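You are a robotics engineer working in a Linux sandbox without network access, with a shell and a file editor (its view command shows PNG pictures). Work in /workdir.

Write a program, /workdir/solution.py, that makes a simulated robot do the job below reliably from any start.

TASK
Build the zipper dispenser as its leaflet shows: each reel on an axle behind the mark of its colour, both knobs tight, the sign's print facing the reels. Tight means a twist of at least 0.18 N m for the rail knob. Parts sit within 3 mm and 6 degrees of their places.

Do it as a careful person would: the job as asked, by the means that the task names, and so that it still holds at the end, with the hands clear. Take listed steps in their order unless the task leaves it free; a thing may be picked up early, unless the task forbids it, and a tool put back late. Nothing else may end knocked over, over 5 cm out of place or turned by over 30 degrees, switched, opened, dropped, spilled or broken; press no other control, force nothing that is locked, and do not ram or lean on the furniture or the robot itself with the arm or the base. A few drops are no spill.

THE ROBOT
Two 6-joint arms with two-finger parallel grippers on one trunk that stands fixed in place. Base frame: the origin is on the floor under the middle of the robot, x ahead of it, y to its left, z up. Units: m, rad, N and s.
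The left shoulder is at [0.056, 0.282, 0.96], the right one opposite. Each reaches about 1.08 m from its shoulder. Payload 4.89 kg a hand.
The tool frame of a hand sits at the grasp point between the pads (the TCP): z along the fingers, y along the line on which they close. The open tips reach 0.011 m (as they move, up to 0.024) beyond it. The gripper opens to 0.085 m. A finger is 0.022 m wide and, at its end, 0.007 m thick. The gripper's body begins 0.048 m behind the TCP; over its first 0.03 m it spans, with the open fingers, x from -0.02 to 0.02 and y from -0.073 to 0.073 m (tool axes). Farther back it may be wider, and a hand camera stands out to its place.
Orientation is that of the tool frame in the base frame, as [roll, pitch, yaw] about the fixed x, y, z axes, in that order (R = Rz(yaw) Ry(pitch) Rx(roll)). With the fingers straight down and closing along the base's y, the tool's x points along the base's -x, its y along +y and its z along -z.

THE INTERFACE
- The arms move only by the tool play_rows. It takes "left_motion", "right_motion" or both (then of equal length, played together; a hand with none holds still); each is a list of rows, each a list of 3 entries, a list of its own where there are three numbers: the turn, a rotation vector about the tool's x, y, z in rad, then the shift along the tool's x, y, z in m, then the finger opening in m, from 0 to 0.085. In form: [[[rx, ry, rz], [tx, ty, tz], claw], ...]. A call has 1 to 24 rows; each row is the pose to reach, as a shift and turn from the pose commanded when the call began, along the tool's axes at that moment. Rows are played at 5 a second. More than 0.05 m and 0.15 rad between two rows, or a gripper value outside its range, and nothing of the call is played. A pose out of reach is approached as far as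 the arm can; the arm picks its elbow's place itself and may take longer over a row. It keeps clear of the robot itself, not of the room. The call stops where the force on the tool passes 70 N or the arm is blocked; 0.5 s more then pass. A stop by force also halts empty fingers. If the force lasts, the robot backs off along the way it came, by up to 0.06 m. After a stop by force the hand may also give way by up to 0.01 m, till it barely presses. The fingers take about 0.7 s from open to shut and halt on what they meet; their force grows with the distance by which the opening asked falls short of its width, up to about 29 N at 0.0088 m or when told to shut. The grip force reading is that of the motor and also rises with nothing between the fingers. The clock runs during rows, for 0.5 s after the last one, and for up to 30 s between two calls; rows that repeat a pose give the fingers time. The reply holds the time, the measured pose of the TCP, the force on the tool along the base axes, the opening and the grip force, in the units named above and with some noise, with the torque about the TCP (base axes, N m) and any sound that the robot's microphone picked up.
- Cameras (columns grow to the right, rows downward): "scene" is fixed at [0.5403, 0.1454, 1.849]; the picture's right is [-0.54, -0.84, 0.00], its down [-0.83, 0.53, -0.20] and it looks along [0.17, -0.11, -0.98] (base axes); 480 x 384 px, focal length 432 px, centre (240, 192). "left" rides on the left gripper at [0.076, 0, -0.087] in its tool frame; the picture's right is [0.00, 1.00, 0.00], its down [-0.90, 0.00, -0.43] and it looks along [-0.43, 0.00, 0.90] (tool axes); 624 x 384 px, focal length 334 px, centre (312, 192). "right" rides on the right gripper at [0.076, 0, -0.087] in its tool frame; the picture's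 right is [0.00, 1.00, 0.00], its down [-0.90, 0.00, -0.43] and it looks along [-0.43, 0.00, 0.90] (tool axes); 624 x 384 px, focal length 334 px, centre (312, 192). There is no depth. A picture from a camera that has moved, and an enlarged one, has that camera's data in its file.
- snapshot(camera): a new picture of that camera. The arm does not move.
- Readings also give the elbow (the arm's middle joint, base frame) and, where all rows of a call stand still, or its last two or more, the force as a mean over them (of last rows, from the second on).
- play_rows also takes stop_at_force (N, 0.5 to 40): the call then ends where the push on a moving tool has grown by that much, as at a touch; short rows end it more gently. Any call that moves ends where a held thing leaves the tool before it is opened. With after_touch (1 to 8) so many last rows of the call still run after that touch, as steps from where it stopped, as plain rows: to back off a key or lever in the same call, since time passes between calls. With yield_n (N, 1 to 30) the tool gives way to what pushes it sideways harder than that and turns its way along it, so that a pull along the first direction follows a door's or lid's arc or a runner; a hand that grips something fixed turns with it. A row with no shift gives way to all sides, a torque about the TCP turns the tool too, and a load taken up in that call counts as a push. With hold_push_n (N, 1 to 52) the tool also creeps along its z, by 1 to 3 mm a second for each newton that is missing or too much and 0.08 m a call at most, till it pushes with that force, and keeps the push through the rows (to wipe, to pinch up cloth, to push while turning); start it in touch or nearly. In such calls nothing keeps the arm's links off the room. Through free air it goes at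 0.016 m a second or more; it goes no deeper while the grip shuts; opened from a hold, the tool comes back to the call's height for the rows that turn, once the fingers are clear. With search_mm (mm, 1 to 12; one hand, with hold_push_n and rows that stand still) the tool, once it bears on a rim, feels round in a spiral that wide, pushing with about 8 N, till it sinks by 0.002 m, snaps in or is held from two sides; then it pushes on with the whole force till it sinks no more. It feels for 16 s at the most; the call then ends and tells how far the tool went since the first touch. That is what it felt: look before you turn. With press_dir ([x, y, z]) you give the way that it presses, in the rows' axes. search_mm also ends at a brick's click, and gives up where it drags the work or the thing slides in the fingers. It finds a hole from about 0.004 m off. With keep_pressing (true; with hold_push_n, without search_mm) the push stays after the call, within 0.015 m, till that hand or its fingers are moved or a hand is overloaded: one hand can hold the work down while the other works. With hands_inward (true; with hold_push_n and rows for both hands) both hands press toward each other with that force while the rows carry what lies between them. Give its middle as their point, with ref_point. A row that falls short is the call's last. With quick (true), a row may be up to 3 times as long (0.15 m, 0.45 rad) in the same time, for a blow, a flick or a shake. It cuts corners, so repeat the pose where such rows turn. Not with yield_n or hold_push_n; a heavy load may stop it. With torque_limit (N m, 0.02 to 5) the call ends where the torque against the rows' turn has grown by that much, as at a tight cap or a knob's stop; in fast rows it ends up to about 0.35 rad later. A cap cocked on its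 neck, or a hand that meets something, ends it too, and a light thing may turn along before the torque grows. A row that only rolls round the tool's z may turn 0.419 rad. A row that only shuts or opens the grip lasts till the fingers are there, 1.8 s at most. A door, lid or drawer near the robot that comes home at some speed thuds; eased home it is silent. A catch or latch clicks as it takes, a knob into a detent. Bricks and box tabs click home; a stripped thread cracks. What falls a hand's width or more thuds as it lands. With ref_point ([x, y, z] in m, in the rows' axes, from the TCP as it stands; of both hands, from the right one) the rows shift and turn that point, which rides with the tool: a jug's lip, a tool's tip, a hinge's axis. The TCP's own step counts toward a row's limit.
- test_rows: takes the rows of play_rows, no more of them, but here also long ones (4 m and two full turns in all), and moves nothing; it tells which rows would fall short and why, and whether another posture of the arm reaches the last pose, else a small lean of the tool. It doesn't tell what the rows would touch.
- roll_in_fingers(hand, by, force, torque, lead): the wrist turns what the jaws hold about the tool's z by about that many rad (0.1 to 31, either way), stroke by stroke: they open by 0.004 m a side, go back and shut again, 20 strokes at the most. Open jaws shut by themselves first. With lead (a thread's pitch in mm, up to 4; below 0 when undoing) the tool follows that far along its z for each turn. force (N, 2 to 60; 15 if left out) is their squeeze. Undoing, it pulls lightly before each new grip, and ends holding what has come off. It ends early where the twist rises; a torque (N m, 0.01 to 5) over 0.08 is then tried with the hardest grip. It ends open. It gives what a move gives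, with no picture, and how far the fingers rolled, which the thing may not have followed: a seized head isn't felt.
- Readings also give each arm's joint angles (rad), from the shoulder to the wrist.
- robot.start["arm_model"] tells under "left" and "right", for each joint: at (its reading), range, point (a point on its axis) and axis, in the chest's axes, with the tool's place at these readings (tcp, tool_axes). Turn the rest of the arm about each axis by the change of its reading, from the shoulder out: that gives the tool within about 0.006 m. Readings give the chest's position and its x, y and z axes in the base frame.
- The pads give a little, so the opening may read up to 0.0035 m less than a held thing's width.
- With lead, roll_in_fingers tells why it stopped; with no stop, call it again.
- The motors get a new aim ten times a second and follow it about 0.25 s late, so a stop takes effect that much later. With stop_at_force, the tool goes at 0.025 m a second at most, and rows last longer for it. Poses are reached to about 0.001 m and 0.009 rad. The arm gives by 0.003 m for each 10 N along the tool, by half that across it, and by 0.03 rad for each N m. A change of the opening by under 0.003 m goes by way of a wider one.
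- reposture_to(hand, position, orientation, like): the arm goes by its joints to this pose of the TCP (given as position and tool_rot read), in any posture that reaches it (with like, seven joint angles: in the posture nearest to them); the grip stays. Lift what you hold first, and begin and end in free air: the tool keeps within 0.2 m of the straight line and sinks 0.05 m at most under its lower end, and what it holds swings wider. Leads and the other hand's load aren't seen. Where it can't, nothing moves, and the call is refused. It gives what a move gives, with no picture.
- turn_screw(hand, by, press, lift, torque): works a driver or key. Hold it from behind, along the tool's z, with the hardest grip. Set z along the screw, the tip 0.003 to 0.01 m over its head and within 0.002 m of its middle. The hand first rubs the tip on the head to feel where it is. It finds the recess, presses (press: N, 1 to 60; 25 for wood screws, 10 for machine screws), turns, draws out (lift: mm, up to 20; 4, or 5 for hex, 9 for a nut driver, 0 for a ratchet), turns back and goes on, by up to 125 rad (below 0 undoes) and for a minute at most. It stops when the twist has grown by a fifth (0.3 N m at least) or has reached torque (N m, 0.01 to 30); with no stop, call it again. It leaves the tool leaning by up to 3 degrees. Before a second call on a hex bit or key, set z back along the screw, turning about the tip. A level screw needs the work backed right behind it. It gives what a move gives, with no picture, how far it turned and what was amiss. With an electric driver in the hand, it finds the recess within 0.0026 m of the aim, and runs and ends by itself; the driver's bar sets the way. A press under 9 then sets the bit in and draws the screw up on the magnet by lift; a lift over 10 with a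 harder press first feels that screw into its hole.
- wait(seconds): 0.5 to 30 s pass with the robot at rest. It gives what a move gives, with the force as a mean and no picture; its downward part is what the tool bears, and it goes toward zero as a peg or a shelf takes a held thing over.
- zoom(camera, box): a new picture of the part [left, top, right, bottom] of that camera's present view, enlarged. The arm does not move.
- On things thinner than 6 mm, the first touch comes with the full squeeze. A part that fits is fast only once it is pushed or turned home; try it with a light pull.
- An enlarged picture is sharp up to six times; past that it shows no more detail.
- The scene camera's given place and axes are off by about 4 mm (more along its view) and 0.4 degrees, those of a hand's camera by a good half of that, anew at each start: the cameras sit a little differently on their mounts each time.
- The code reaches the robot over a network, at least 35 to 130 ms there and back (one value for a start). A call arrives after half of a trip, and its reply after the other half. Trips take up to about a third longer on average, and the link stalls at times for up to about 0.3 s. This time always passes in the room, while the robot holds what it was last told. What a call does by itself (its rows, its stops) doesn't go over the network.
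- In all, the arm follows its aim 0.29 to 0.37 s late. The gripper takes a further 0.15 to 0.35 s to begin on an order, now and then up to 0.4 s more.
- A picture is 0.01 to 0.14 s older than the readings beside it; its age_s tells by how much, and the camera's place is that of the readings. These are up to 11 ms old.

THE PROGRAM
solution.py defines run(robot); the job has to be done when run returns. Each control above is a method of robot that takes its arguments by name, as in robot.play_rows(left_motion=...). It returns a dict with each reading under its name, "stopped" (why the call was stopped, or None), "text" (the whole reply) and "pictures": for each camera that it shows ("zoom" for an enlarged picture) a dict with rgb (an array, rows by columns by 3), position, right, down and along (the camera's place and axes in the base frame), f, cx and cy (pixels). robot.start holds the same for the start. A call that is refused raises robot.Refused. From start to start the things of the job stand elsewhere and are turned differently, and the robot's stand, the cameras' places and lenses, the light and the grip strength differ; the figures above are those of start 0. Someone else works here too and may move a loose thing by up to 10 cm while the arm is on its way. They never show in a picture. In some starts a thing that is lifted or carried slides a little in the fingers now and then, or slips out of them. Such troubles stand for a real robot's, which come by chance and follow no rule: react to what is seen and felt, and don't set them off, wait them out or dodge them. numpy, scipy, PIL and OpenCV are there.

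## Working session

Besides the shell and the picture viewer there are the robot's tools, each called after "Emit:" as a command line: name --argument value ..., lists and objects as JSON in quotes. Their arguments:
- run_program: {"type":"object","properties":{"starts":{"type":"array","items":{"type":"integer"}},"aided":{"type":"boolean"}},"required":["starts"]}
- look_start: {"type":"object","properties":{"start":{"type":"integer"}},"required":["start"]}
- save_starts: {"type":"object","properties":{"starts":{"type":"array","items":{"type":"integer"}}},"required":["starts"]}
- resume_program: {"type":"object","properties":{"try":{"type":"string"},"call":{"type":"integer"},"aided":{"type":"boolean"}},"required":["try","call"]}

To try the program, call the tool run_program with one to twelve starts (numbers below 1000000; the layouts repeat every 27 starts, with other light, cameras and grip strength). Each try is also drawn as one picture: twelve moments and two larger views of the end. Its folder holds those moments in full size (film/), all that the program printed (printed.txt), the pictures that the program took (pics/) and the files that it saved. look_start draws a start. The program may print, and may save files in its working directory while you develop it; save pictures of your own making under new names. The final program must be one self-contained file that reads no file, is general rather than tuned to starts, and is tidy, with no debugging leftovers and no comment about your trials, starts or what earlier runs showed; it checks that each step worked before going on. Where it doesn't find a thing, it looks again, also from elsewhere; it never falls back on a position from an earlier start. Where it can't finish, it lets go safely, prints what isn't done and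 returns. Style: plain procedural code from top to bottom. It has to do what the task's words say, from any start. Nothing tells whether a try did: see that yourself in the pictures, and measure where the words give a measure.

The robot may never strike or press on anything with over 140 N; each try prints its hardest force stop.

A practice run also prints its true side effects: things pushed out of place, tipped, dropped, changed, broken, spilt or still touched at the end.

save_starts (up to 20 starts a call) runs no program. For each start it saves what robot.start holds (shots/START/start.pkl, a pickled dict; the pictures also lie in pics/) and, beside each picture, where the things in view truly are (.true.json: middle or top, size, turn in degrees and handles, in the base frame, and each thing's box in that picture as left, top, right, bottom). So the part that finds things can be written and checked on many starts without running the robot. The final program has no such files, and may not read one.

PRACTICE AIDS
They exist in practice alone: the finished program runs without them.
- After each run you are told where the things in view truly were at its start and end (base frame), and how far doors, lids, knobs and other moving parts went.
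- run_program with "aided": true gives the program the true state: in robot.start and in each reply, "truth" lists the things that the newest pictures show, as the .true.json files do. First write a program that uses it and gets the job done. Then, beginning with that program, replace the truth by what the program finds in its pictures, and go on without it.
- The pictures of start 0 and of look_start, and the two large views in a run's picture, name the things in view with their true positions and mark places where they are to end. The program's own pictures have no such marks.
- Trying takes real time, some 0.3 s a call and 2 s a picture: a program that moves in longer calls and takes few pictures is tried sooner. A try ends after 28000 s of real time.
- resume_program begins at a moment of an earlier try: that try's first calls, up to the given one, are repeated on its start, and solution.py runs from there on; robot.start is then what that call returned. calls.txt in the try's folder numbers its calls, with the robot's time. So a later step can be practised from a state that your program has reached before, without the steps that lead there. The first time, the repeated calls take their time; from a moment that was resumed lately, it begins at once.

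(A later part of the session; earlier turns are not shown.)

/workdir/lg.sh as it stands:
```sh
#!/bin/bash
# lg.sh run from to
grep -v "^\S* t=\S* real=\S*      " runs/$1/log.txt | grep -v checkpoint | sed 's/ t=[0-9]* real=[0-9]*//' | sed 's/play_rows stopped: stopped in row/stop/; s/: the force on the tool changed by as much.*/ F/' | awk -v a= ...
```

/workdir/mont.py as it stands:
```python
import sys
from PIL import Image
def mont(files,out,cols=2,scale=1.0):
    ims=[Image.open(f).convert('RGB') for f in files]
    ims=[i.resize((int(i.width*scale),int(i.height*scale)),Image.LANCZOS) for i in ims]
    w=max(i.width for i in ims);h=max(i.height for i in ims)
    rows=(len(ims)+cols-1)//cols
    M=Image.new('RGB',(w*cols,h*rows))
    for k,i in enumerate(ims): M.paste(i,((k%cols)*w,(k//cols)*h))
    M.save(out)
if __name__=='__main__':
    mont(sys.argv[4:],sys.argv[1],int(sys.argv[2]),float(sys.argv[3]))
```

```bash
cd /workdir; for s in 4 10 12 13 14 15 16; do echo "== $s"; grep -h "TROUBLE\|DROP\|NOT SEATED\|drops\|held thing left" runs/027_start$s/log.txt | sed 's/ t=[0-9]* real=[0-9]*//' | cut -c1-120 | awk '!seen[$0]++'; done
```

```text
== 4
[0] drops {}
[337]     play_rows stopped: stopped in row 8 (right hand): the held thing left the tool; the commanded pose is now the 
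[337] TROUBLE the right arm stopped on its way: stopped in row 8 (right hand): the held thing left the tool; the command
[337] TROUBLE the upright isn't in the fingers
[800] TROUBLE the fingers missed the knob
[1121] TROUBLE the knob had to be drawn clear
[1401] TROUBLE the knob had to be drawn clear
[1424] TROUBLE the knob had to be drawn clear
[1704] TROUBLE the knob had to be drawn clear
== 10
[0] drops {}
[700] TROUBLE the reel isn't where it was
[954] TROUBLE the reel isn't where it was
[1265] TROUBLE the fingers missed the axle
[1426] TROUBLE the fingers met something at the reel
== 12
[0] drops {}
[396]     play_rows stopped: stopped in row 8 (right hand): the held thing left the tool; the commanded pose is now the 
[396] TROUBLE the right arm stopped on its way: stopped in row 8 (right hand): the held thing left the tool; the command
[396] TROUBLE the upright isn't in the fingers
[954] TROUBLE the reel isn't where it was
== 13
[0] drops {'reel': [None, 0.45000000000000007]}
[708] DROP reel [842.8 289.7 903.4] tilt 90.0 yaw 87.4 sup 0.86
[711] TROUBLE the left arm stopped on its way: the held thing left the tool
[711] TROUBLE the reel isn't in the fingers
[1288]   NOT SEATED sign [868.6  72.3 832. ] tilt 0.0 yaw 0.1 sup 0.76
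[1288] TROUBLE the sign doesn't sit in its place
== 14
[0] drops {}
[970]   NOT SEATED sign [868.8  24.1 832.5] tilt 0.0 yaw 0.6 sup 0.76
[970] TROUBLE the sign doesn't sit in its place
[1028]   NOT SEATED sign [868.8  24.1 832.5] tilt 0.0 yaw 0.6 sup 0.81
[1028] TROUBLE the sign doesn't sit in its place
== 15
[0] drops {'reel': [None, 0.25]}
[704] DROP reel [909.7 355.6 877.7] tilt 90.1 yaw 166.7 sup 0.86
[707] TROUBLE the left arm stopped on its way: the held thing left the tool
[707] TROUBLE the reel isn't in the fingers
[968] TROUBLE the left arm can't get out of the way
[1389] TROUBLE the axle isn't where it was
[1609] TROUBLE the fingers missed the axle
[1646] TROUBLE the fingers missed the axle
[1680] TROUBLE the fingers missed the axle
[1889] TROUBLE the axle isn't where it was
== 16
[0] drops {'reel': [None, 0.25]}
[724] TROUBLE the axle isn't felt in the reel
[851] TROUBLE the axle isn't felt in the reel
[875] TROUBLE the axle isn't where it was
[1136] TROUBLE the reel doesn't go in
[1172] TROUBLE the axle isn't felt in the reel
[1254] TROUBLE the fingers missed the axle
[1331] DROP reel [854.  351.4 874.1] tilt 89.7 yaw -55.9 sup 0.73
[1334] TROUBLE the left arm stopped on its way: the held thing left the tool
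[1334] TROUBLE the reel isn't in the fingers
[1542] TROUBLE there is no way to the axle's ends
[1760] TROUBLE there is no way to the axle's ends
```

```bash
cd /workdir && ./lg.sh 027_start4 740 1130 180 | grep -v "wander\|push left\|refit follow" | head -60; ls runs/027_start4 | grep "knob"
```

```text
[741]   let go right
[743]  refit is_seated upright sup 0.65 moved [-0.2 -0.1 -0.2] [-0.1 -0.1 -0.5] l 0.65 [-0.3 -0.5 -0.2] r 0.91 [ 0.7 -0.7  0.4]
[743] ===== fit_rail ((-65, 0, 0),)
[752] inspect True rail [656.5 -26.6 758.8] tilt 0.1 yaw -0.0 sup 0.82 cpu 6.0
[752]   plan_move cost 1.46 cpu 2
[752] plan right cost 1.46 w 16  z pick [  0.1 -34.1 -94. ] z place [  0.1 -34.2 -94. ] tcp in part [ 0.  -8.6 33.5] to [737.  -26.5 771.3] skew 0
[757]  refit take_hold rail sup 0.91 moved [-0.   0.  -0.6] [0.  0.  0.1]
[760]  picked, width 16.0 force [0.  0.6 0.4]
[762]  fingers check_grip rail  n 44 sup 0.56 w 16.0 moved [-0.1  1.   0.3] [-0.1 -0.2  0.2] off square 0.5 cpu 0
[765]  fingers check_grip rail SLIPPED n 48 sup 0.80 w 16.0 moved [-0.6  1.4  1.1] [ 0.1  0.3 -0. ] off square 0.3 cpu 0
[775]  fingers take_aim rail  n 237 sup 0.84 w 16.0 moved [-0.3  1.2 -0.2] [-0.   0.4  0.1] off square 0.5 r 0.80 [ 0.2 -1.4  0.6] l 0.62 [-0.7  1.   0. ] l 0.76 [-0.4 -0.1 -0.3] c
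[779]     stop 3 (right hand) F
[781]   let go right
[783]  refit is_seated rail sup 0.91 moved [0.2 0.  0.6] [-0.  -1.7  0.2] l 0.60 [-0.  -0.1  0.5] r 0.83 [ 0.3 -1.2  0.3]
[783] ===== fit_knob ((-65, 128, 0),)
[791] inspect True knob [ 716.9 -370.9  757.7] tilt 0.0 yaw 0.0 sup 0.76 cpu 3.6
[791]   plan_move cost 0.43 cpu 0
[791] plan right cost 0.43 w 25  z pick [   0.   -0. -100.] z place [  -0.1   -0.  -100. ] tcp in part [ 0.   0.  31.6] to [736.3 101.5 785.3] skew 0
[795]  refit take_hold knob sup 0.60 moved [ 0.1 -0.7  0.1] [-0. -0. -0.]
[800]   let go right
[800] TROUBLE the fingers missed the knob
[800] ===== clear_hands ()
[812] inspect False knob [ 717.  -371.6  757.8] tilt 0.0 yaw 90.0 sup 0.76 cpu 11.6
[812] ===== clear_hands ()
[1042] survey 73 cpu 129
[1042] ===== fit_knob ((-65, 128, 0),)
[1049] inspect True knob [653.7 152.4 757.9] tilt 0.0 yaw 0.0 sup 0.76 cpu 3.4
[1049]   plan_move cost 0.43 cpu 0
[1049] plan right cost 0.43 w 25  z pick [   0.   -0. -100.] z place [  -0.1   -0.  -100. ] tcp in part [ 0.   0.  31.6] to [736.5 101.6 785.2] skew 0
[1055]  refit take_hold knob sup 0.69 moved [-0.4  0.9  0.2] [ 0. -0.  0.]
[1058]  picked, width 25.2 force [ 0.9  0.3 -1.2]
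[1060]  fingers check_grip knob SLIPPED n 36 sup 0.64 w 25.2 moved [-1.   0.8  0.2] [-0.  0.  0.] off square 0.2 cpu 0
[1063]  fingers check_grip knob  n 37 sup 0.55 w 25.2 moved [-0.5  0.4 -0.2] [-0.  0.  0.] off square 0.2 cpu 0
[1075]  fingers take_aim knob  n 81 sup 0.54 w 25.2 moved [ 0.4  0.6 -1.1] [0.  0.1 0. ] off square 0.3 r 0.77 [ 0.3 -0.7 -0.5] l 0.88 [-0.1  0.1 -0.6] l 0.76 [-0.4  1.6  0.4] cpu 
[1078]     stop 10 (right hand) F
[1079]     stop 3 (right hand): it sank and bears again, or is held from two sides; the commanded pose is now t
[1082]     roll_in_fingers stopped: the twist at the wrist rose to the torque asked for
[1084]   let go right
[1086]  refit is_seated knob sup 0.82 moved [-0.5  0.3 -0.5] [ 0. -0. -0.] l 0.72 [0.1 1.1 0.3] r 0.85 [ 0.9 -1.   0.1]
[1086] ===== fit_knob ((-65, -128, 0),)
[1095] inspect True knob [ 759.6 -327.8  757.4] tilt 0.0 yaw 0.0 sup 0.81 cpu 3.9
[1095]   plan_move cost inf cpu 0
[1104] inspect False knob [ 714.4 -214.6  756.9] tilt 89.0 yaw -178.9 sup 0.39 cpu 17.5
[1113] inspect False knob [ 784.2 -238.   756. ] tilt 87.6 yaw 90.0 sup 0.35 cpu 17.4
[1119]     stop 19 (right hand) F
[1121]   dragged knob [ 731.9 -343.8  757.4] tilt 0.0 yaw 0.0 sup 0.81
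[1121] TROUBLE the knob had to be drawn clear
[1121] ===== clear_hands ()
ck_1042_knob.pkl
ck_1086_knob.pkl
ck_1368_knob.pkl
ck_1410_knob.pkl
ck_1671_knob.pkl
ck_783_knob.pkl
o0791_inspect_knob.jpg
o0795_take_hold_knob.jpg
o0812_inspect_knob.jpg
o1049_inspect_knob.jpg
o1055_take_hold_knob.jpg
o1060_check_grip_knob.jpg
o1063_check_grip_knob.jpg
o1075_take_aim_knob.jpg
o1086_is_seated_knob.jpg
o1095_inspect_knob.jpg
o1104_inspect_knob.jpg
o1113_inspect_knob.jpg
o1133_inspect_knob.jpg
o1375_inspect_knob.jpg
o1384_inspect_knob.jpg
o1393_inspect_knob.jpg
o1410_inspect_knob.jpg
o1416_inspect_knob.jpg
o1436_inspect_knob.jpg
o1678_inspect_knob.jpg
o1687_inspect_knob.jpg
o1696_inspect_knob.jpg
o1716_inspect_knob.jpg
```

```bash
cd /workdir/runs/027_start4 && python3 ../../mont.py /tmp/a.png 2 0.62 o0791_inspect_knob.jpg o0795_take_hold_knob.jpg o0812_inspect_knob.jpg o1095_inspect_knob.jpg o1133_inspect_knob.jpg o1375_inspect_knob.jpg o1410_inspect_knob.jpg o1678_inspect_knob.jpg; cd ../..; ./lg.sh 027_start4 1121 1730 150 | grep "inspect\|dragged"
```

```text
[1121]   dragged knob [ 731.9 -343.8  757.4] tilt 0.0 yaw 0.0 sup 0.81
[1133] inspect False knob [ 731.9 -343.8  757.4] tilt 0.0 yaw 0.0 sup 0.81 cpu 15.0
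[1375] inspect True knob [ 759.  -327.6  758.4] tilt 0.0 yaw 0.0 sup 0.66 cpu 3.7
[1384] inspect False knob [ 734.6 -222.5  756.9] tilt 89.1 yaw -90.1 sup 0.43 cpu 12.3
[1393] inspect False knob [ 784.2 -222.3  759.9] tilt 85.5 yaw 89.2 sup 0.41 cpu 12.4
[1401]   dragged knob [ 731.3 -343.6  758.4] tilt 0.0 yaw 0.0 sup 0.66
[1410] inspect True knob [ 758.7 -328.2  758.3] tilt 0.0 yaw 0.0 sup 0.71 cpu 4.7
[1416] inspect True knob [ 758.5 -328.4  757.5] tilt 0.0 yaw 0.0 sup 0.64 cpu 4.3
[1424]   dragged knob [ 730.8 -344.4  757.5] tilt 0.0 yaw 0.0 sup 0.64
[1436] inspect False knob [ 730.8 -344.4  757.5] tilt 0.0 yaw 0.0 sup 0.64 cpu 13.0
[1678] inspect True knob [ 758.4 -328.2  758.3] tilt 0.0 yaw 0.0 sup 0.66 cpu 3.5
[1687] inspect False knob [ 734.7 -222.2  757.8] tilt 89.1 yaw -89.6 sup 0.43 cpu 11.1
[1696] inspect False knob [ 817.1 -220.3  759. ] tilt 90.8 yaw -0.2 sup 0.37 cpu 12.4
[1704]   dragged knob [ 730.7 -344.2  758.3] tilt 0.0 yaw 0.0 sup 0.66
[1716] inspect False knob [ 730.7 -344.2  758.3] tilt 0.0 yaw 0.0 sup 0.66 cpu 12.5
```

View /tmp/a.png

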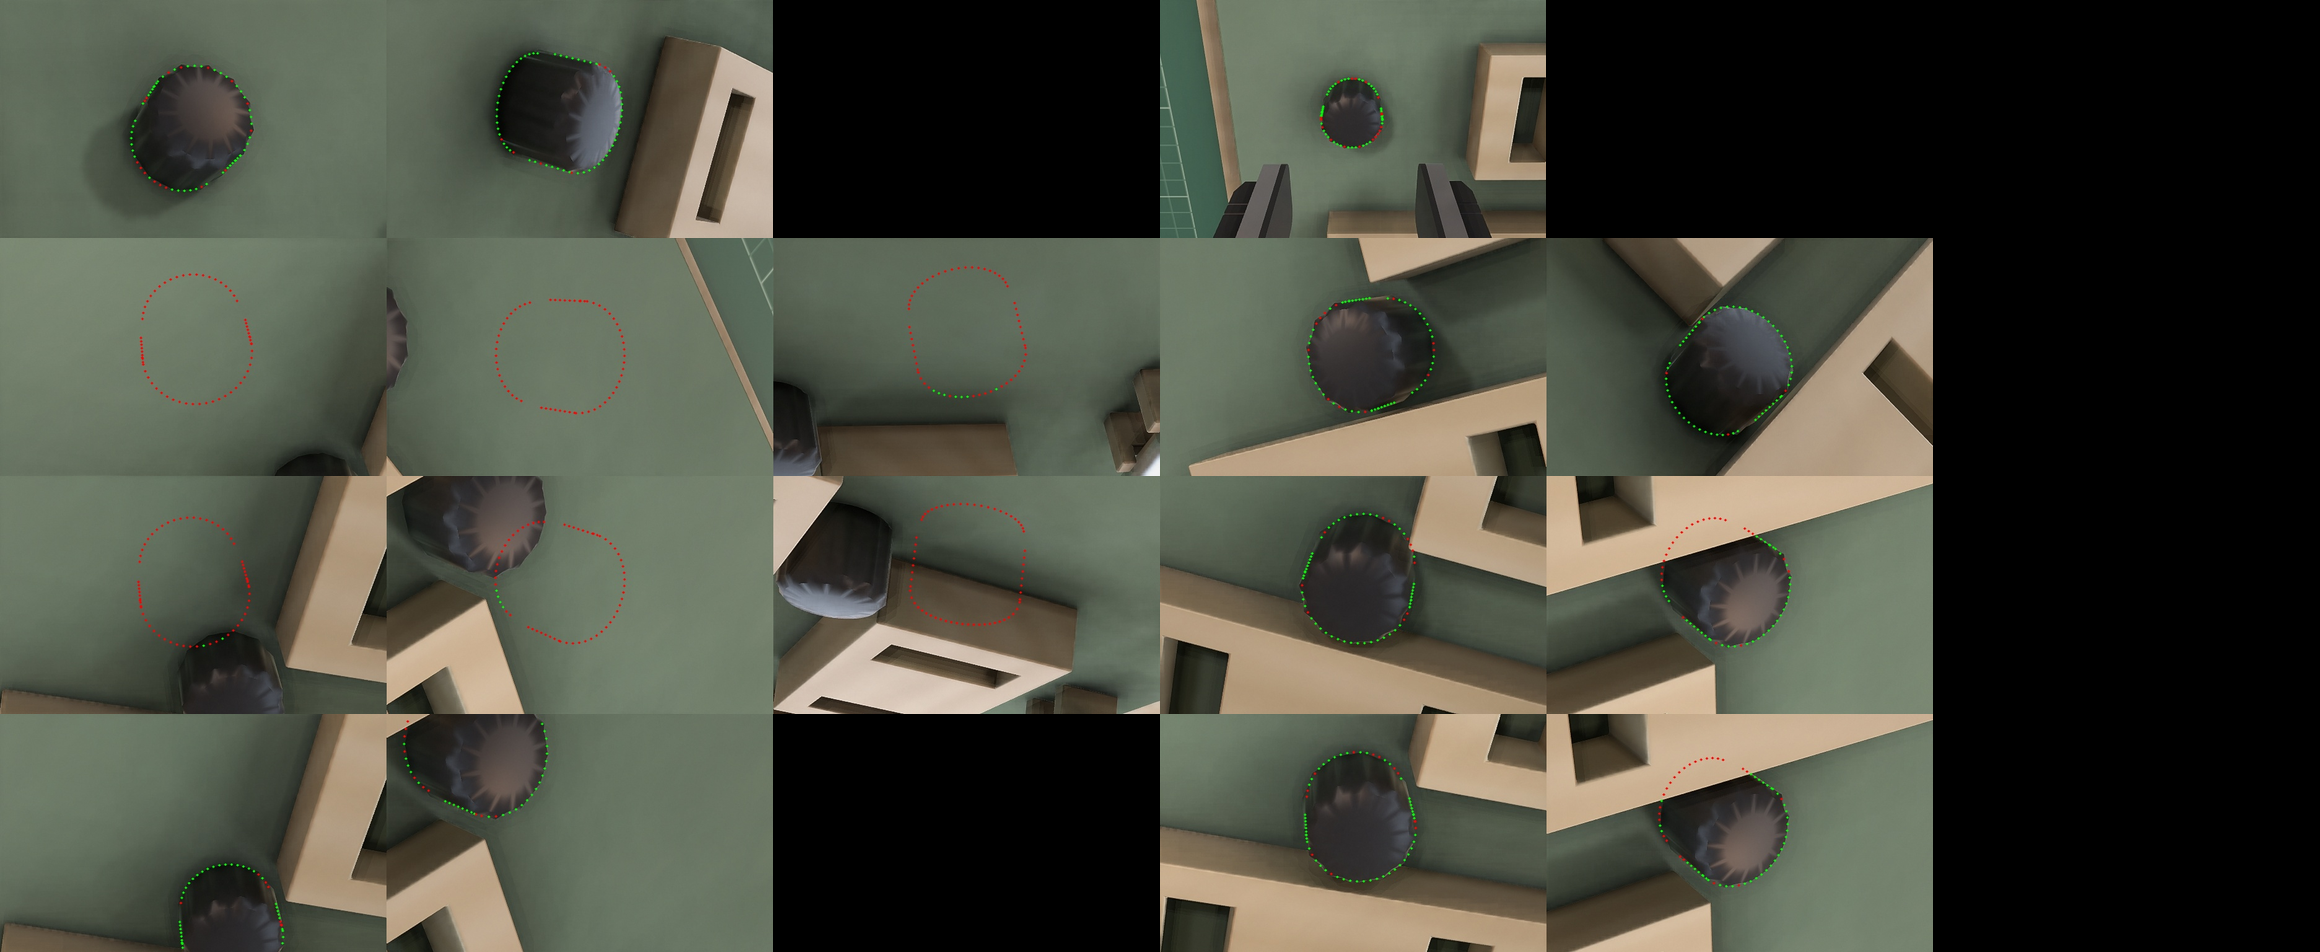

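```bash
cd /workdir && ./lg.sh 027_start16 665 900 170 | grep -v "wander\|push left\|refit follow\|plan_move" | head -70
```

```text
[671]  refit take_hold axle sup 0.80 moved [1.3 0.7 0.2] [-0.  -0.   0.1]
[674]  picked, width 11.9 force [-3.8  0.4  0.1]
[676]  fingers check_grip axle SLIPPED n 52 sup 0.61 w 11.9 moved [-0.9  0.3  6.2] [ -0.5 -19.7   0.1] off square 19.6 cpu 1
[683]  fingers check_grip axle SLIPPED n 153 sup 0.82 w 11.9 moved [0.5 0.4 0.7] [-0.3  0.5  1.7] off square 1.7 cpu 1
[690]  fingers check_grip axle  n 52 sup 0.56 w 11.9 moved [-0.2  0.1 -0.2] [-0.  -0.2  0. ] off square 1.7 cpu 0
[697]  fingers take_aim axle  n 97 sup 0.68 w 11.9 moved [-0.6  0.1  1.2] [-0.  -0.2  0.1] off square 1.7 l 0.67 [-0.  -1.1  0.1] r 0.86 [ 0.1 -0.4  0. ] cpu 1
[701]     stop 5 (left hand) F
[703]   let go left
[715] inspect True reel [745.4 297.  792.2] tilt 90.0 yaw 0.3 sup 0.66 cpu 8.6
[715]   axle_in -0.015094501222371048
[722]   pinch 45.0 46.199999999999996
[723]   pinch 85.0 85.3
[724] TROUBLE the axle isn't felt in the reel
[724] ===== clear_hands ()
[732] inspect True reel [746.1 296.1 792. ] tilt 89.9 yaw -0.1 sup 0.66 cpu 3.7
[732] ===== fit_reel ((-42, 84, 0),)
[738] inspect True reel [744.8 297.1 791.6] tilt 89.8 yaw 0.5 sup 0.71 cpu 0.8
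[738]   axle_in None
[748] inspect True axle [ 647.4 -142.5  765.7] tilt 90.2 yaw -0.0 sup 0.85 cpu 1.1
[748] plan left cost 1.44 w 12  z pick [ -0.   17.7 -98.4] z place [  0.1 -17.7 -98.4] tcp in part [ -0.  -18.8  32.3] to [744.8 297.1 791.6] skew 0
[755]  refit take_hold axle sup 0.79 moved [ 0.1 -0.9  0.4] [-0.  -0.   0.1]
[758]  picked, width 11.799999999999999 force [-1.2  0.6  0.3]
[760]  fingers check_grip axle  n 50 sup 0.73 w 11.8 moved [-0.9 -0.1 -0. ] [-0.   0.1  0.1] off square 0.2 cpu 0
[764]  fingers check_grip axle SLIPPED n 48 sup 0.56 w 11.8 moved [-4.5 -1.6  5.9] [ 0.   2.7 -0.3] off square 2.8 cpu 1
[770]  fingers check_grip axle SLIPPED n 137 sup 0.65 w 11.8 moved [-3.3  0.2 -2.8] [-0.1  7.7 -0. ] off square 7.7 cpu 2
[775]  fingers check_grip axle SLIPPED n 49 sup 0.54 w 11.8 moved [-8.  -1.1 21.8] [ -0.  -25.3   0.1] off square 17.5 cpu 1
[781]  fingers check_grip axle SLIPPED n 143 sup 0.66 w 11.8 moved [ 3.9 -1.6 -2.8] [0.  8.2 0.2] off square 16.0 cpu 2
[786]  fingers check_grip axle  n 51 sup 0.67 w 11.8 moved [-1.5 -0.1 -0.5] [0.  0.2 0.1] off square 16.3 cpu 0
[793]  fingers take_aim axle SLIPPED n 68 sup 0.71 w 11.8 moved [ 2.8  0.1 -3.1] [-0.   9.2 -0. ] off square 25.3 l 0.85 [-0.3  1.2  1.2] r 0.62 [ 0.3 -1.4  0.3] cpu 0
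[796]  fingers check_grip axle SLIPPED n 39 sup 0.73 w 11.8 moved [-1.7 -0.1 -3.1] [ 0.1 -0.1  0.5] off square 25.2 cpu 0
[802]  fingers check_grip axle SLIPPED n 133 sup 0.60 w 11.8 moved [-3.  -0.1 -1.2] [0.  3.3 0.1] off square 28.6 cpu 2
[812]  fingers take_aim axle  n 47 sup 0.59 w 11.8 moved [-0.2  0.   0.4] [ 0.  -0.2  0. ] off square 28.5 l 0.73 [-0.9  1.1  1.1] r 0.42 [0. 0. 0.] cpu 1
[815]     stop 22 (left hand) F
[820]  fingers take_aim axle  n 49 sup 0.59 w 11.8 moved [ 0.2 -0.   0.1] [ 0.  -0.1  0. ] off square 28.4 l 0.67 [-0.9 -0.1  0.5] r 0.75 [ 0.1  0.3 -0.5] cpu 1
[823]     stop 22 (left hand) F
[828]  fingers take_aim axle  n 50 sup 0.63 w 11.8 moved [-0.5 -0.1 -0.1] [-0.   0.1 -0. ] off square 28.5 l 0.69 [ 0.2 -1.2  0.8] r 0.80 [ 0.3 -0.5  0.4] cpu 1
[832]     stop 4 (left hand) F
[834]   let go left
[843] inspect True reel [744.5 297.3 791.4] tilt 90.1 yaw 0.4 sup 0.66 cpu 4.3
[843]   axle_in -0.012249773768356675
[849]   pinch 45.0 46.1
[850]   pinch 85.0 85.5
[851] TROUBLE the axle isn't felt in the reel
[851] ===== clear_hands ()
[859] inspect True reel [744.5 296.3 791.8] tilt 90.1 yaw -0.3 sup 0.66 cpu 4.0
[859] ===== fit_reel ((-42, 84, 0),)
[865] inspect True reel [743.4 297.1 790.6] tilt 89.8 yaw 0.4 sup 0.70 cpu 2.6
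[865]   axle_in None
[875] inspect False axle [1070.6  274.7  905.8] tilt 89.8 yaw -0.1 sup 0.51 cpu 5.0
[875] TROUBLE the axle isn't where it was
[875] ===== clear_hands ()
```

```bash
cd /workdir/runs/027_start16 && python3 ../../mont.py /tmp/a.png 2 0.6 o0697*.jpg o0715*.jpg o0732*.jpg o0738*.jpg o0770*.jpg o0793*.jpg o0828*.jpg o0843*.jpg o0865*.jpg o0875*; cd ../..; ./lg.sh 027_start16 697 726 170 | grep  "push"; ./lg.sh 027_start16 812 834 170 | grep  "push"; grep -A22 "survey" runs/027_start16/log.txt | head -24 | cut -c1-140
```

```text
[701]   push left 8.7 [-1.   1.1 -1.5] [40.  0. 10.]
[815]   push left 13.6 [ 0.1  0.5 -0.4] [40. 10. 40.]
[823]   push left 17.1 [ 0.4  0.6 -1.5] [40.  0.  0.]
[832]   push left 11.3 [ 0.2 -0.5 -1.6] [ 10. -10.   0.]
[241 t=234 real=752] survey 64 cpu 201
[241 t=234 real=752]      base [802.9  72.5 759.4] tilt 0.0 yaw -0.0 sup 0.00 lik 0.00
[241 t=234 real=752]      sign [ 893.6 -197.5  828. ] tilt 3.0 yaw -0.1 sup 0.80 lik 1.00
[241 t=234 real=752]      reel [862.5 416.3 791.2] tilt 89.7 yaw 0.1 sup 0.70 lik 0.88
[241 t=234 real=752]      reel [862.1 297.  791.3] tilt 90.4 yaw 0.2 sup 0.63 lik 0.92
[241 t=234 real=752]      reel [744.3 416.4 789.4] tilt 90.0 yaw -0.2 sup 0.64 lik 0.88
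[241 t=234 real=752]      reel [744.2 296.7 789.4] tilt 90.3 yaw 0.1 sup 0.60 lik 0.87
[241 t=234 real=752]      rail [656.9  72.7 759.2] tilt 2.8 yaw 0.0 sup 0.72 lik 0.93
[241 t=234 real=752]      upright [ 848.  -387.7  765.2] tilt 89.7 yaw 142.9 sup 0.80 lik 0.92
[241 t=234 real=752]      upright [ 688.6 -368.2  778.3] tilt 0.2 yaw 18.9 sup 0.79 lik 0.82
[241 t=234 real=752]      upright [ 716.9 -197.3  788.7] tilt 0.5 yaw 180.0 sup 0.74 lik 0.83
[241 t=234 real=752]      upright [ 964.  -221.8  777.3] tilt 0.4 yaw 85.0 sup 0.70 lik 0.78
[241 t=234 real=752]      axle [ 647.5 -142.2  766. ] tilt 90.0 yaw -0.1 sup 0.76 lik 0.92
[241 t=234 real=752]      axle [ 647.6 -232.3  765.4] tilt 90.6 yaw -0.1 sup 0.72 lik 0.94
[241 t=234 real=752]      axle [1070.6  274.7  905.8] tilt 89.8 yaw -0.1 sup 0.51 lik 0.78
[241 t=234 real=752]      axle [652.9 317.2 765.4] tilt 90.7 yaw 179.8 sup 0.51 lik 0.65
[241 t=234 real=752]      knob [ 705.2 -290.1  756. ] tilt 4.6 yaw 1.4 sup 0.64 lik 0.89
[241 t=234 real=752]      upright [957.9 100.5 768.3] tilt 55.6 yaw 82.9 sup 0.75 lik 0.49
[241 t=234 real=752]      knob [653.8 250.1 755.3] tilt 25.1 yaw 161.1 sup 0.66 lik 0.33
[241 t=234 real=752]      ? axle [1019.   -55.1  821.8] tilt 95.5 yaw -116.1 sup 0.60 lik 0.67
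[241 t=234 real=752]      ? axle [1084.9  257.   883.8] tilt 90.7 yaw 0.2 sup 0.54 lik 0.72
[241 t=234 real=752]      ? sign [ 895.8 -198.5  827.3] tilt 4.8 yaw 180.0 sup 0.54 lik 0.70
[241 t=234 real=752]      ? upright [975.3  95.8 781. ] tilt 124.3 yaw -97.3 sup 0.54 lik 0.49
--
```

View /tmp/a.png

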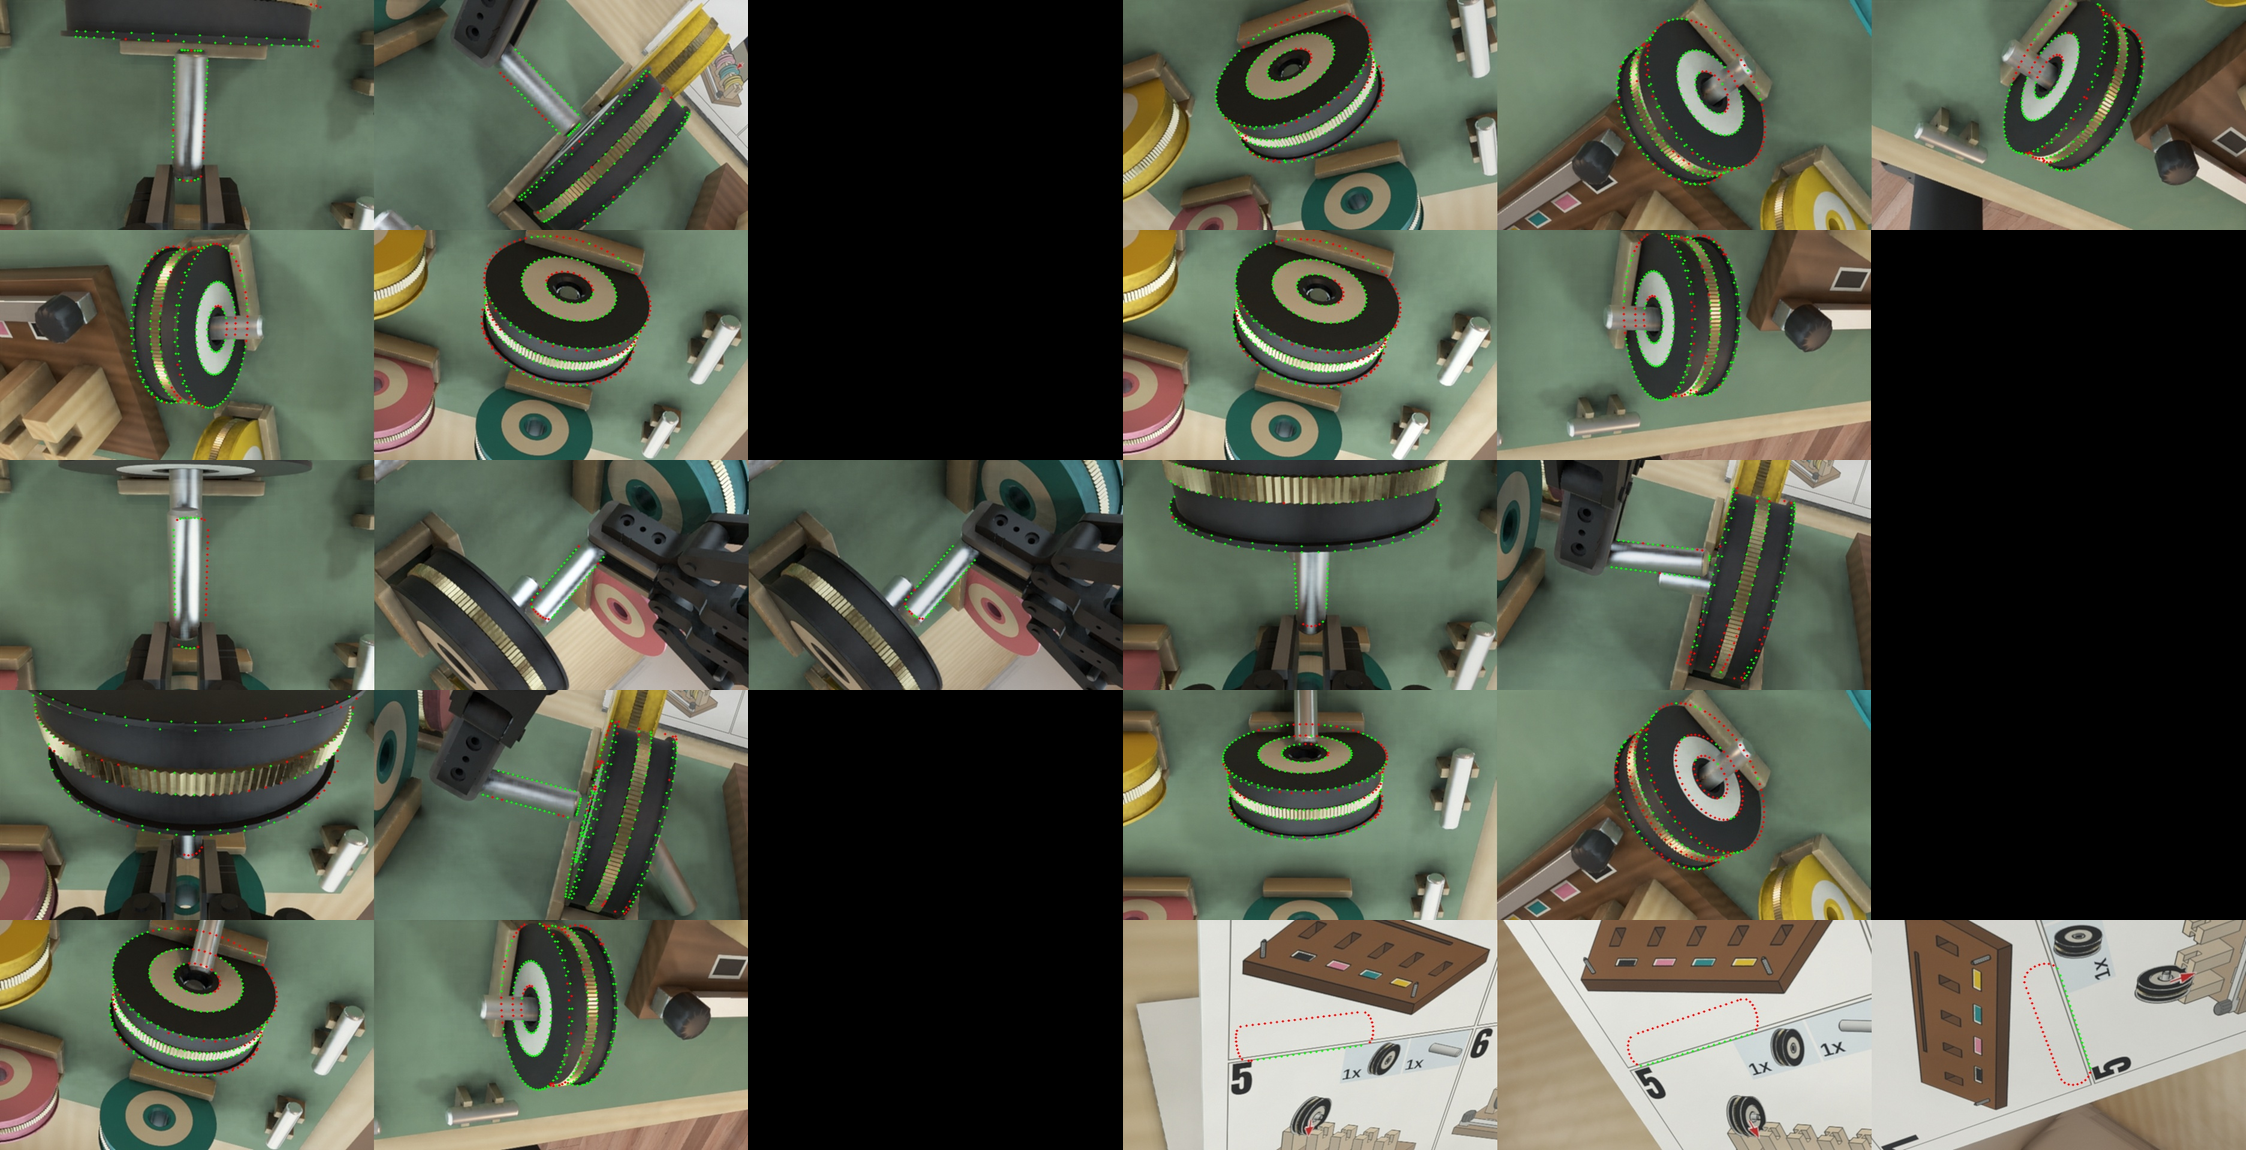

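```bash
cd /workdir && ./lg.sh 027_start16 1095 1780 150 | grep -v "wander\|refit\|plan_move\|fingers check\|clear_hands\|let go" | head -64
```

```text
[1096]  picked, width 26.1 force [-1.   1.1  0.9]
[1108]  fingers take_aim reel  n 296 sup 0.80 w 26.1 moved [ 0.2 -0.8 -0.6] [-0.6 -0.   0.2] off square 0.5 l 0.76 [-2.5  1.5  0.4] r 0.69 [ 0.3 -0.5 
[1111]     stop 11 (left hand) F
[1111]   push left 18.8 [ 0.9 -0.8  0.9] [ 10. -20.  10.]
[1116]  fingers take_aim reel  n 292 sup 0.80 w 26.1 moved [-0.1 -0.1 -0.4] [-0.3 -0.  -0. ] off square 0.7 l 0.78 [-2.5  1.6  0.3] r 0.66 [ 0.3 -0.4 
[1119]     stop 10 (left hand) F
[1119]   push left 19.0 [-0.2  0.   0.9] [20. 20.  0.]
[1124]  fingers take_aim reel  n 291 sup 0.81 w 26.1 moved [-0.3  0.   0.2] [-0.1 -0.  -0.1] off square 0.7 l 0.80 [-2.6  1.4  0.5] r 0.71 [ 0.5 -0.2 
[1127]     stop 10 (left hand) F
[1127]   push left 19.1 [-0.1 -0.5  1.1] [30. 20. 10.]
[1132]  fingers take_aim reel  n 292 sup 0.83 w 26.1 moved [ 0.4  0.1 -0.4] [0. 0. 0.] off square 0.7 l 0.81 [-2.4  1.3  0.3] r 0.68 [ 0.3 -0.5  0.8] 
[1135]     stop 10 (left hand) F
[1135]   push left 19.6 [ 0.3 -0.1  0.5] [ 20. -30. -20.]
[1136] TROUBLE the reel doesn't go in
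[1142]     stop 21 (left hand) F
[1142]   push left 18.6 [0.1 0.5 0.4] [-10. -30.  30.]
[1143]   wiggle [ 0.   0.7 -1.4]
[1144]     stop 15 (left hand) F
[1144]   push left 3.9 [ 0.5  1.5 -1. ] [ 60.  50. -50.]
[1146]   put aside left
[1157] inspect True reel [746.3 296.6 792. ] tilt 89.9 yaw -179.9 sup 0.67 cpu 3.3
[1157] ===== fit_reel ((-42, 84, 0),)
[1163] inspect True reel [745.2 297.6 790.4] tilt 90.4 yaw 179.7 sup 0.73 cpu 0.8
[1163]   axle_in 0.012625378316060754
[1170]   pinch 45.0 46.4
[1171]   pinch 85.0 85.2
[1172] TROUBLE the axle isn't felt in the reel
[1180] inspect True reel [746.3 296.2 792.2] tilt 90.0 yaw 179.8 sup 0.69 cpu 3.4
[1180] ===== fit_reel ((-42, 84, 0),)
[1186] inspect True reel [745.2 297.6 790.2] tilt 90.1 yaw 179.9 sup 0.70 cpu 0.8
[1186]   axle_in 0.010220922301750368
[1193]   pinch 45.0 48.2
[1194]   pinch 82.44184460350074 82.60000000000001
[1195] plan left cost 0.61 w 26  z pick [ 49.7  -0.1 -86.8] z place [  -0.    0. -100.] tcp in part [47.5 -0.   0. ] to [814.8 157.2 820.4] skew 0
[1202]  picked, width 26.200000000000003 force [0.5 2.2 0.6]
[1214]  fingers take_aim reel  n 292 sup 0.81 w 26.2 moved [-1.1 -0.9 -0.5] [-0.3 -0.   0.3] off square 0.3 l 0.81 [-2.4  1.5  0.4] r 0.69 [ 0.1 -0.6 
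[1217]     stop 11 (left hand) F
[1217]   push left 19.1 [0.1 0.5 0.2] [ 20. -20. -10.]
[1222]  fingers take_aim reel  n 288 sup 0.80 w 26.2 moved [-0.  -0.1  0.1] [-0.1 -0.   0.1] off square 0.4 l 0.82 [-2.4  1.6  0.6] r 0.73 [ 0.2 -0.4 
[1225]     stop 22 (left hand) F
[1225]   push left -0.9 [ 0.1 -0.3 -0.7] [ 60. -20.   0.]
[1229] ===== fit_reel ((-42, 28, 0),)
[1238] inspect True reel [864.1 416.2 791.1] tilt 90.1 yaw 0.1 sup 0.76 cpu 0.9
[1244] inspect True axle [652.9 316.  768.7] tilt 88.5 yaw -0.9 sup 0.79 cpu 0.8
[1244] plan left cost 1.52 w 12  z pick [  4.1  -2.6 -99.9] z place [  -0.     0.2 -100. ] tcp in part [  0.  -22.1  29. ] to [864.1 416.2 791.1] skew
[1254] TROUBLE the fingers missed the axle
[1263] inspect True axle [652.7 318.6 770.4] tilt 90.2 yaw 0.1 sup 0.68 cpu 2.0
[1263] ===== fit_reel ((-42, 28, 0),)
[1270] inspect True reel [863.1 416.5 791.8] tilt 90.1 yaw 0.0 sup 0.75 cpu 0.8
[1270]   axle_in None
[1276] inspect True axle [652.5 316.3 767.8] tilt 90.7 yaw -0.9 sup 0.72 cpu 1.5
[1276] plan left cost 1.54 w 12  z pick [-13.4  -1.3 -99.1] z place [  -0.     0.1 -100. ] tcp in part [  0.  -22.1  29. ] to [863.1 416.5 791.8] skew
[1283]  picked, width 11.6 force [ 0.4 -1.  -0.1]
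[1296]  fingers take_aim axle SLIPPED n 62 sup 0.70 w 11.6 moved [ 1.6 -1.   1. ] [ 0.  -0.6 -0.1] off square 0.4 l 0.79 [-1.  -1.8  0.7] r 0.87 [ 1.2
[1300]   push left 0.8 [ 0.6  0.1 -0.8] [-20. -20. -50.]
[1312] inspect True reel [863.7 416.  791.6] tilt 90.0 yaw 0.1 sup 0.73 cpu 0.9
[1312]   axle_in -0.0034466205914971404
[1318]   pinch 45.0 49.2
[1319]   pinch 68.89324118299427 69.4
[1320] plan left cost 0.43 w 26  z pick [  -0.   -0. -100.] z place [  -0.    0. -100.] tcp in part [47.5 -0.   0. ] to [814.5 101.2 820.4] skew 0
[1327]  picked, width 25.9 force [-0.5  0.4  0.5]
[1331] DROP reel [854.  351.4 874.1] tilt 89.7 yaw -55.9 sup 0.73
[1334] TROUBLE the left arm stopped on its way: the held thing left the tool
[1334] TROUBLE the reel isn't in the fingers
```

```bash
cd /workdir && ./lg.sh 027_start15 700 1900 150 | grep -v "refit\|plan_move\|fingers check\|fingers take\|clear_hands\|let go\|push left\|pinch" | head -80
```

```text
[700]  picked, width 26.0 force [-0.9  1.   0.3]
[704] DROP reel [909.7 355.6 877.7] tilt 90.1 yaw 166.7 sup 0.86
[707] TROUBLE the left arm stopped on its way: the held thing left the tool
[707] TROUBLE the reel isn't in the fingers
[910] survey 62 cpu 129
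[910] ===== fit_reel ((-42, 28, 0),)
[916] inspect True reel [909.8 412.3 769.6] tilt 156.7 yaw 8.7 sup 0.85 cpu 0.7
[916]   axle_in -0.005445730261275039
[916] plan left cost 5.85 w 84  z pick [ 26.8  40.4 -87.5] z place [ 26.8  40.4 -87.5] tcp in part [0.  2.  8.3] to [909.8 412.3 769.6] skew 0
[923]  picked, width 82.4 force [-0.4 -0.2 -0.5]
[933]     stop 15 (left hand) F
[936]   put aside left
[942] inspect True reel [696.9  47.8 791.1] tilt 90.2 yaw 180.0 sup 0.87 cpu 0.7
[942]   stood up reel [696.9  47.8 791.1] tilt 90.2 yaw 180.0 sup 0.87
[942]   axle_in None
[951] inspect True axle [ 696.7 -191.5  766.3] tilt 90.0 yaw -0.1 sup 0.79 cpu 0.9
[951] plan right cost 0.96 w 12  z pick [ -0.2 -17.3 -98.5] z place [  0.2 -17.1 -98.5] tcp in part [ -0.  -18.8  32.3] to [696.9  47.8 791.1] skew 0
[958]  picked, width 11.9 force [-2.8  0.   0.4]
[960]   wander left 4 margin 10 cpu 0.4
[967]   wander left None margin 10 cpu 1.7
[967]   wander left 4 margin 4 cpu 0.5
[968] TROUBLE the left arm can't get out of the way
[976]     stop 5 (right hand) F
[978]   put aside right
[1185] survey 63 cpu 113
[1185] ===== fit_reel ((-42, 28, 0),)
[1191] inspect True reel [696.9  48.3 791.2] tilt 89.8 yaw -0.0 sup 0.89 cpu 0.8
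[1191]   axle_in None
[1200] inspect True axle [ 696.8 -282.1  766.5] tilt 90.1 yaw -0.1 sup 0.88 cpu 1.1
[1200] plan right cost 0.99 w 12  z pick [ -0.1 -17.2 -98.5] z place [ -0.   17.1 -98.5] tcp in part [ -0.  -18.8  32.3] to [696.9  48.3 791.2] skew 0
[1207]  picked, width 11.9 force [1.3 0.9 0.3]
[1234] inspect True reel [696.2  48.3 791.3] tilt 89.9 yaw 0.3 sup 0.87 cpu 0.9
[1234]   axle_in 0.0017705370355344877
[1243] plan left cost 0.61 w 26  z pick [  -0.    -0.2 -100. ] z place [ 25.8  -0.  -96.6] tcp in part [51.5 -0.   0. ] to [862.5  50.1 821.5] skew 0
[1250]  picked, width 25.9 force [-0.1 -0.5  0.3]
[1265]     stop 22 (left hand) F
[1269] ===== fit_reel ((-42, -28, 0),)
[1278] inspect True reel [794.1 366.9 791.8] tilt 90.2 yaw -0.0 sup 0.86 cpu 0.9
[1287] inspect True axle [ 696.2 -192.1  766.6] tilt 90.0 yaw -1.7 sup 0.79 cpu 1.0
[1287] plan left cost 1.00 w 12  z pick [ -0.5 -17.3 -98.5] z place [  0.   17.7 -98.4] tcp in part [ -0.  -18.8  32.3] to [794.1 366.9 791.8] skew 0
[1297]  picked, width 11.799999999999999 force [2.4 0.1 0.2]
[1335] inspect True reel [793.6 366.6 791.7] tilt 90.2 yaw 0.0 sup 0.86 cpu 0.9
[1335]   axle_in 0.0003006970138646481
[1343] plan left cost 0.60 w 26  z pick [  -0.     0.3 -100. ] z place [ 25.8  -0.  -96.6] tcp in part [51.5 -0.   0. ] to [862.4  -5.9 821.4] skew 0
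[1350]  picked, width 26.1 force [-0.3 -0.9  0.7]
[1366]     stop 2 (left hand) F
[1370] ===== fit_reel ((-42, -84, 0),)
[1379] inspect True reel [911.8 246.9 792.2] tilt 89.9 yaw 0.1 sup 0.89 cpu 0.9
[1389] inspect False axle [1071.1  148.   849.7] tilt 86.4 yaw 172.6 sup 0.61 cpu 4.4
[1389] TROUBLE the axle isn't where it was
[1587] survey 62 cpu 93
[1587] ===== fit_reel ((-42, -84, 0),)
[1593] inspect True reel [911.9 247.3 792. ] tilt 89.9 yaw -0.1 sup 0.87 cpu 0.6
[1593]   axle_in None
[1600] inspect True axle [797.  354.4 767.3] tilt 90.2 yaw 90.1 sup 0.74 cpu 1.1
[1600] plan left cost 1.62 w 12  z pick [-17.7  -7.6 -98.1] z place [ -0.  -17.5 -98.5] tcp in part [ -0.  -18.8  32.3] to [911.9 247.3 792. ] skew 0
[1609] TROUBLE the fingers missed the axle
[1621] inspect True axle [801.1 347.6 758.5] tilt 89.2 yaw -90.7 sup 0.63 cpu 3.3
[1621] ===== fit_reel ((-42, -84, 0),)
[1627] inspect True reel [912. 247. 792.] tilt 89.9 yaw -0.1 sup 0.87 cpu 0.6
[1627]   axle_in None
[1636] inspect True axle [798.9 348.7 755.6] tilt 89.3 yaw -90.4 sup 0.52 cpu 3.4
[1636] plan left cost 6.31 w 12 rest z pick [ 69.1  -4.5 -72.1] z place [ 59.1 -34.1 -73.1] tcp in part [  0.  -22.4  20.9] to [712.5   5.1 754.7] ske
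[1646] TROUBLE the fingers missed the axle
[1655] inspect True axle [789.4 347.9 749.6] tilt 91.7 yaw 89.8 sup 0.67 cpu 1.6
[1655] ===== fit_reel ((-42, -84, 0),)
[1662] inspect True reel [911.8 247.3 792. ] tilt 89.9 yaw -0.2 sup 0.87 cpu 0.6
[1662]   axle_in None
[1671] inspect True axle [799.7 349.1 756.9] tilt 89.4 yaw 89.3 sup 0.55 cpu 4.0
[1671] plan left cost 7.24 w 12 rest z pick [ 67.5   5.4 -73.6] z place [ 59.1 -34.1 -73.1] tcp in part [  0.  -22.4  20.9] to [712.5   5.1 754.7] ske
[1680] TROUBLE the fingers missed the axle
[1873] survey 59 cpu 85
[1873] ===== fit_reel ((-42, -84, 0),)
[1879] inspect True reel [911.9 247.2 792. ] tilt 90.0 yaw -0.1 sup 0.88 cpu 0.7
[1879]   axle_in None
[1889] inspect False axle [782.9 386.  755.3] tilt 90.3 yaw 90.1 sup 0.57 cpu 4.4
[1889] TROUBLE the axle isn't where it was
[1891] END 11
```

```bash
cd /workdir/runs/027_start15 && python3 ../../mont.py /tmp/a.png 2 0.55 o0916_inspect*.jpg o1389_insp*.jpg o1600_insp*.jpg o1621_insp*.jpg o1889_insp*.jpg ../027_start16/o1244_inspect*.jpg ../027_start16/o125?_take_hold*; grep -A12 "^\[1587.*survey" log.txt | cut -c1-140;  grep -A12 "^\[1185.*survey" log.txt | cut -c1-140
```

```text
[1587 t=2608 real=2962] survey 62 cpu 93
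[1587 t=2608 real=2962]      base [851.4  22.2 760.5] tilt 0.0 yaw -0.1 sup 0.00 lik 0.00
[1587 t=2608 real=2962]      reel [862.6 106.2 821.5] tilt 90.0 yaw -22.2 sup 0.87 lik 0.94
[1587 t=2608 real=2962]      reel [862.5  50.2 821.5] tilt 90.0 yaw 179.9 sup 0.87 lik 0.96
[1587 t=2608 real=2962]      reel [862.4  -5.8 821.4] tilt 90.0 yaw 179.9 sup 0.86 lik 0.90
[1587 t=2608 real=2962]      sign [ 945.8 -247.5  827.3] tilt 6.0 yaw 180.0 sup 0.82 lik 0.98
[1587 t=2608 real=2962]      reel [911.7 246.8 792.3] tilt 89.9 yaw -0.1 sup 0.71 lik 0.91
[1587 t=2608 real=2962]      axle [799.  351.8 757.2] tilt 90.0 yaw 90.0 sup 0.60 lik 0.71
[1587 t=2608 real=2962]      ? axle [1073.3  105.7  822. ] tilt 91.5 yaw -171.3 sup 0.54 lik 0.78
[1587 t=2608 real=2962]      ? axle [ 761.2 -183.3  759.9] tilt 91.3 yaw -89.1 sup 0.49 lik 0.87
[1587 t=2608 real=2962] ===== fit_reel ((-42, -84, 0),)
[1587 t=2608 real=2962] checkpoint reel
[1593 t=2647 real=2980] inspect True reel [911.9 247.3 792. ] tilt 89.9 yaw -0.1 sup 0.87 cpu 0.6
[1185 t=2025 real=2474] survey 63 cpu 113
[1185 t=2025 real=2474]      base [851.5  22.1 760.5] tilt 0.0 yaw -0.1 sup 0.00 lik 0.00
[1185 t=2025 real=2474]      reel [862.6 106.1 821.5] tilt 90.0 yaw -21.6 sup 0.87 lik 0.94
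[1185 t=2025 real=2474]      sign [ 945.9 -247.4  827.3] tilt 6.1 yaw 180.0 sup 0.83 lik 0.99
[1185 t=2025 real=2474]      reel [696.7  48.3 791.8] tilt 90.1 yaw 0.2 sup 0.74 lik 0.96
[1185 t=2025 real=2474]      reel [793.5 366.9 791.6] tilt 90.1 yaw -0.0 sup 0.75 lik 0.90
[1185 t=2025 real=2474]      reel [911.8 247.1 792.8] tilt 90.2 yaw -0.1 sup 0.73 lik 0.94
[1185 t=2025 real=2474]      axle [ 696.6 -282.2  766.5] tilt 90.3 yaw -0.1 sup 0.83 lik 0.86
[1185 t=2025 real=2474]      axle [ 696.  -192.7  766.5] tilt 90.0 yaw -1.6 sup 0.75 lik 0.84
[1185 t=2025 real=2474]      axle [1071.1  148.   849.7] tilt 86.4 yaw 172.6 sup 0.61 lik 0.56
[1185 t=2025 real=2474]      ? axle [902.7 347.5 764.1] tilt 90.7 yaw 87.6 sup 0.54 lik 0.76
[1185 t=2025 real=2474]      ? axle [916.3 380.9 765.4] tilt 89.7 yaw 90.0 sup 0.56 lik 0.70
[1185 t=2025 real=2474] ===== fit_reel ((-42, 28, 0),)Traceback (most recent call last):
  File "/workdir/runs/027_start15/../../mont.py", line 12, in <module>
    mont(sys.argv[4:],sys.argv[1],int(sys.argv[2]),float(sys.argv[3]))
    ~~~~^^^^^^^^^^^^^^^^^^^^^^^^^^^^^^^^^^^^^^^^^^^^^^^^^^^^^^^^^^^^^^
  File "/workdir/runs/027_start15/../../mont.py", line 4, in mont
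    ims=[Image.open(f).convert('RGB') for f in files]
         ~~~~~~~~~~^^^
    fp = builtins.open(filename, "rb")
FileNotFoundError: [Errno 2] No such file or directory: '../027_start16/o125?_take_hold*'
```

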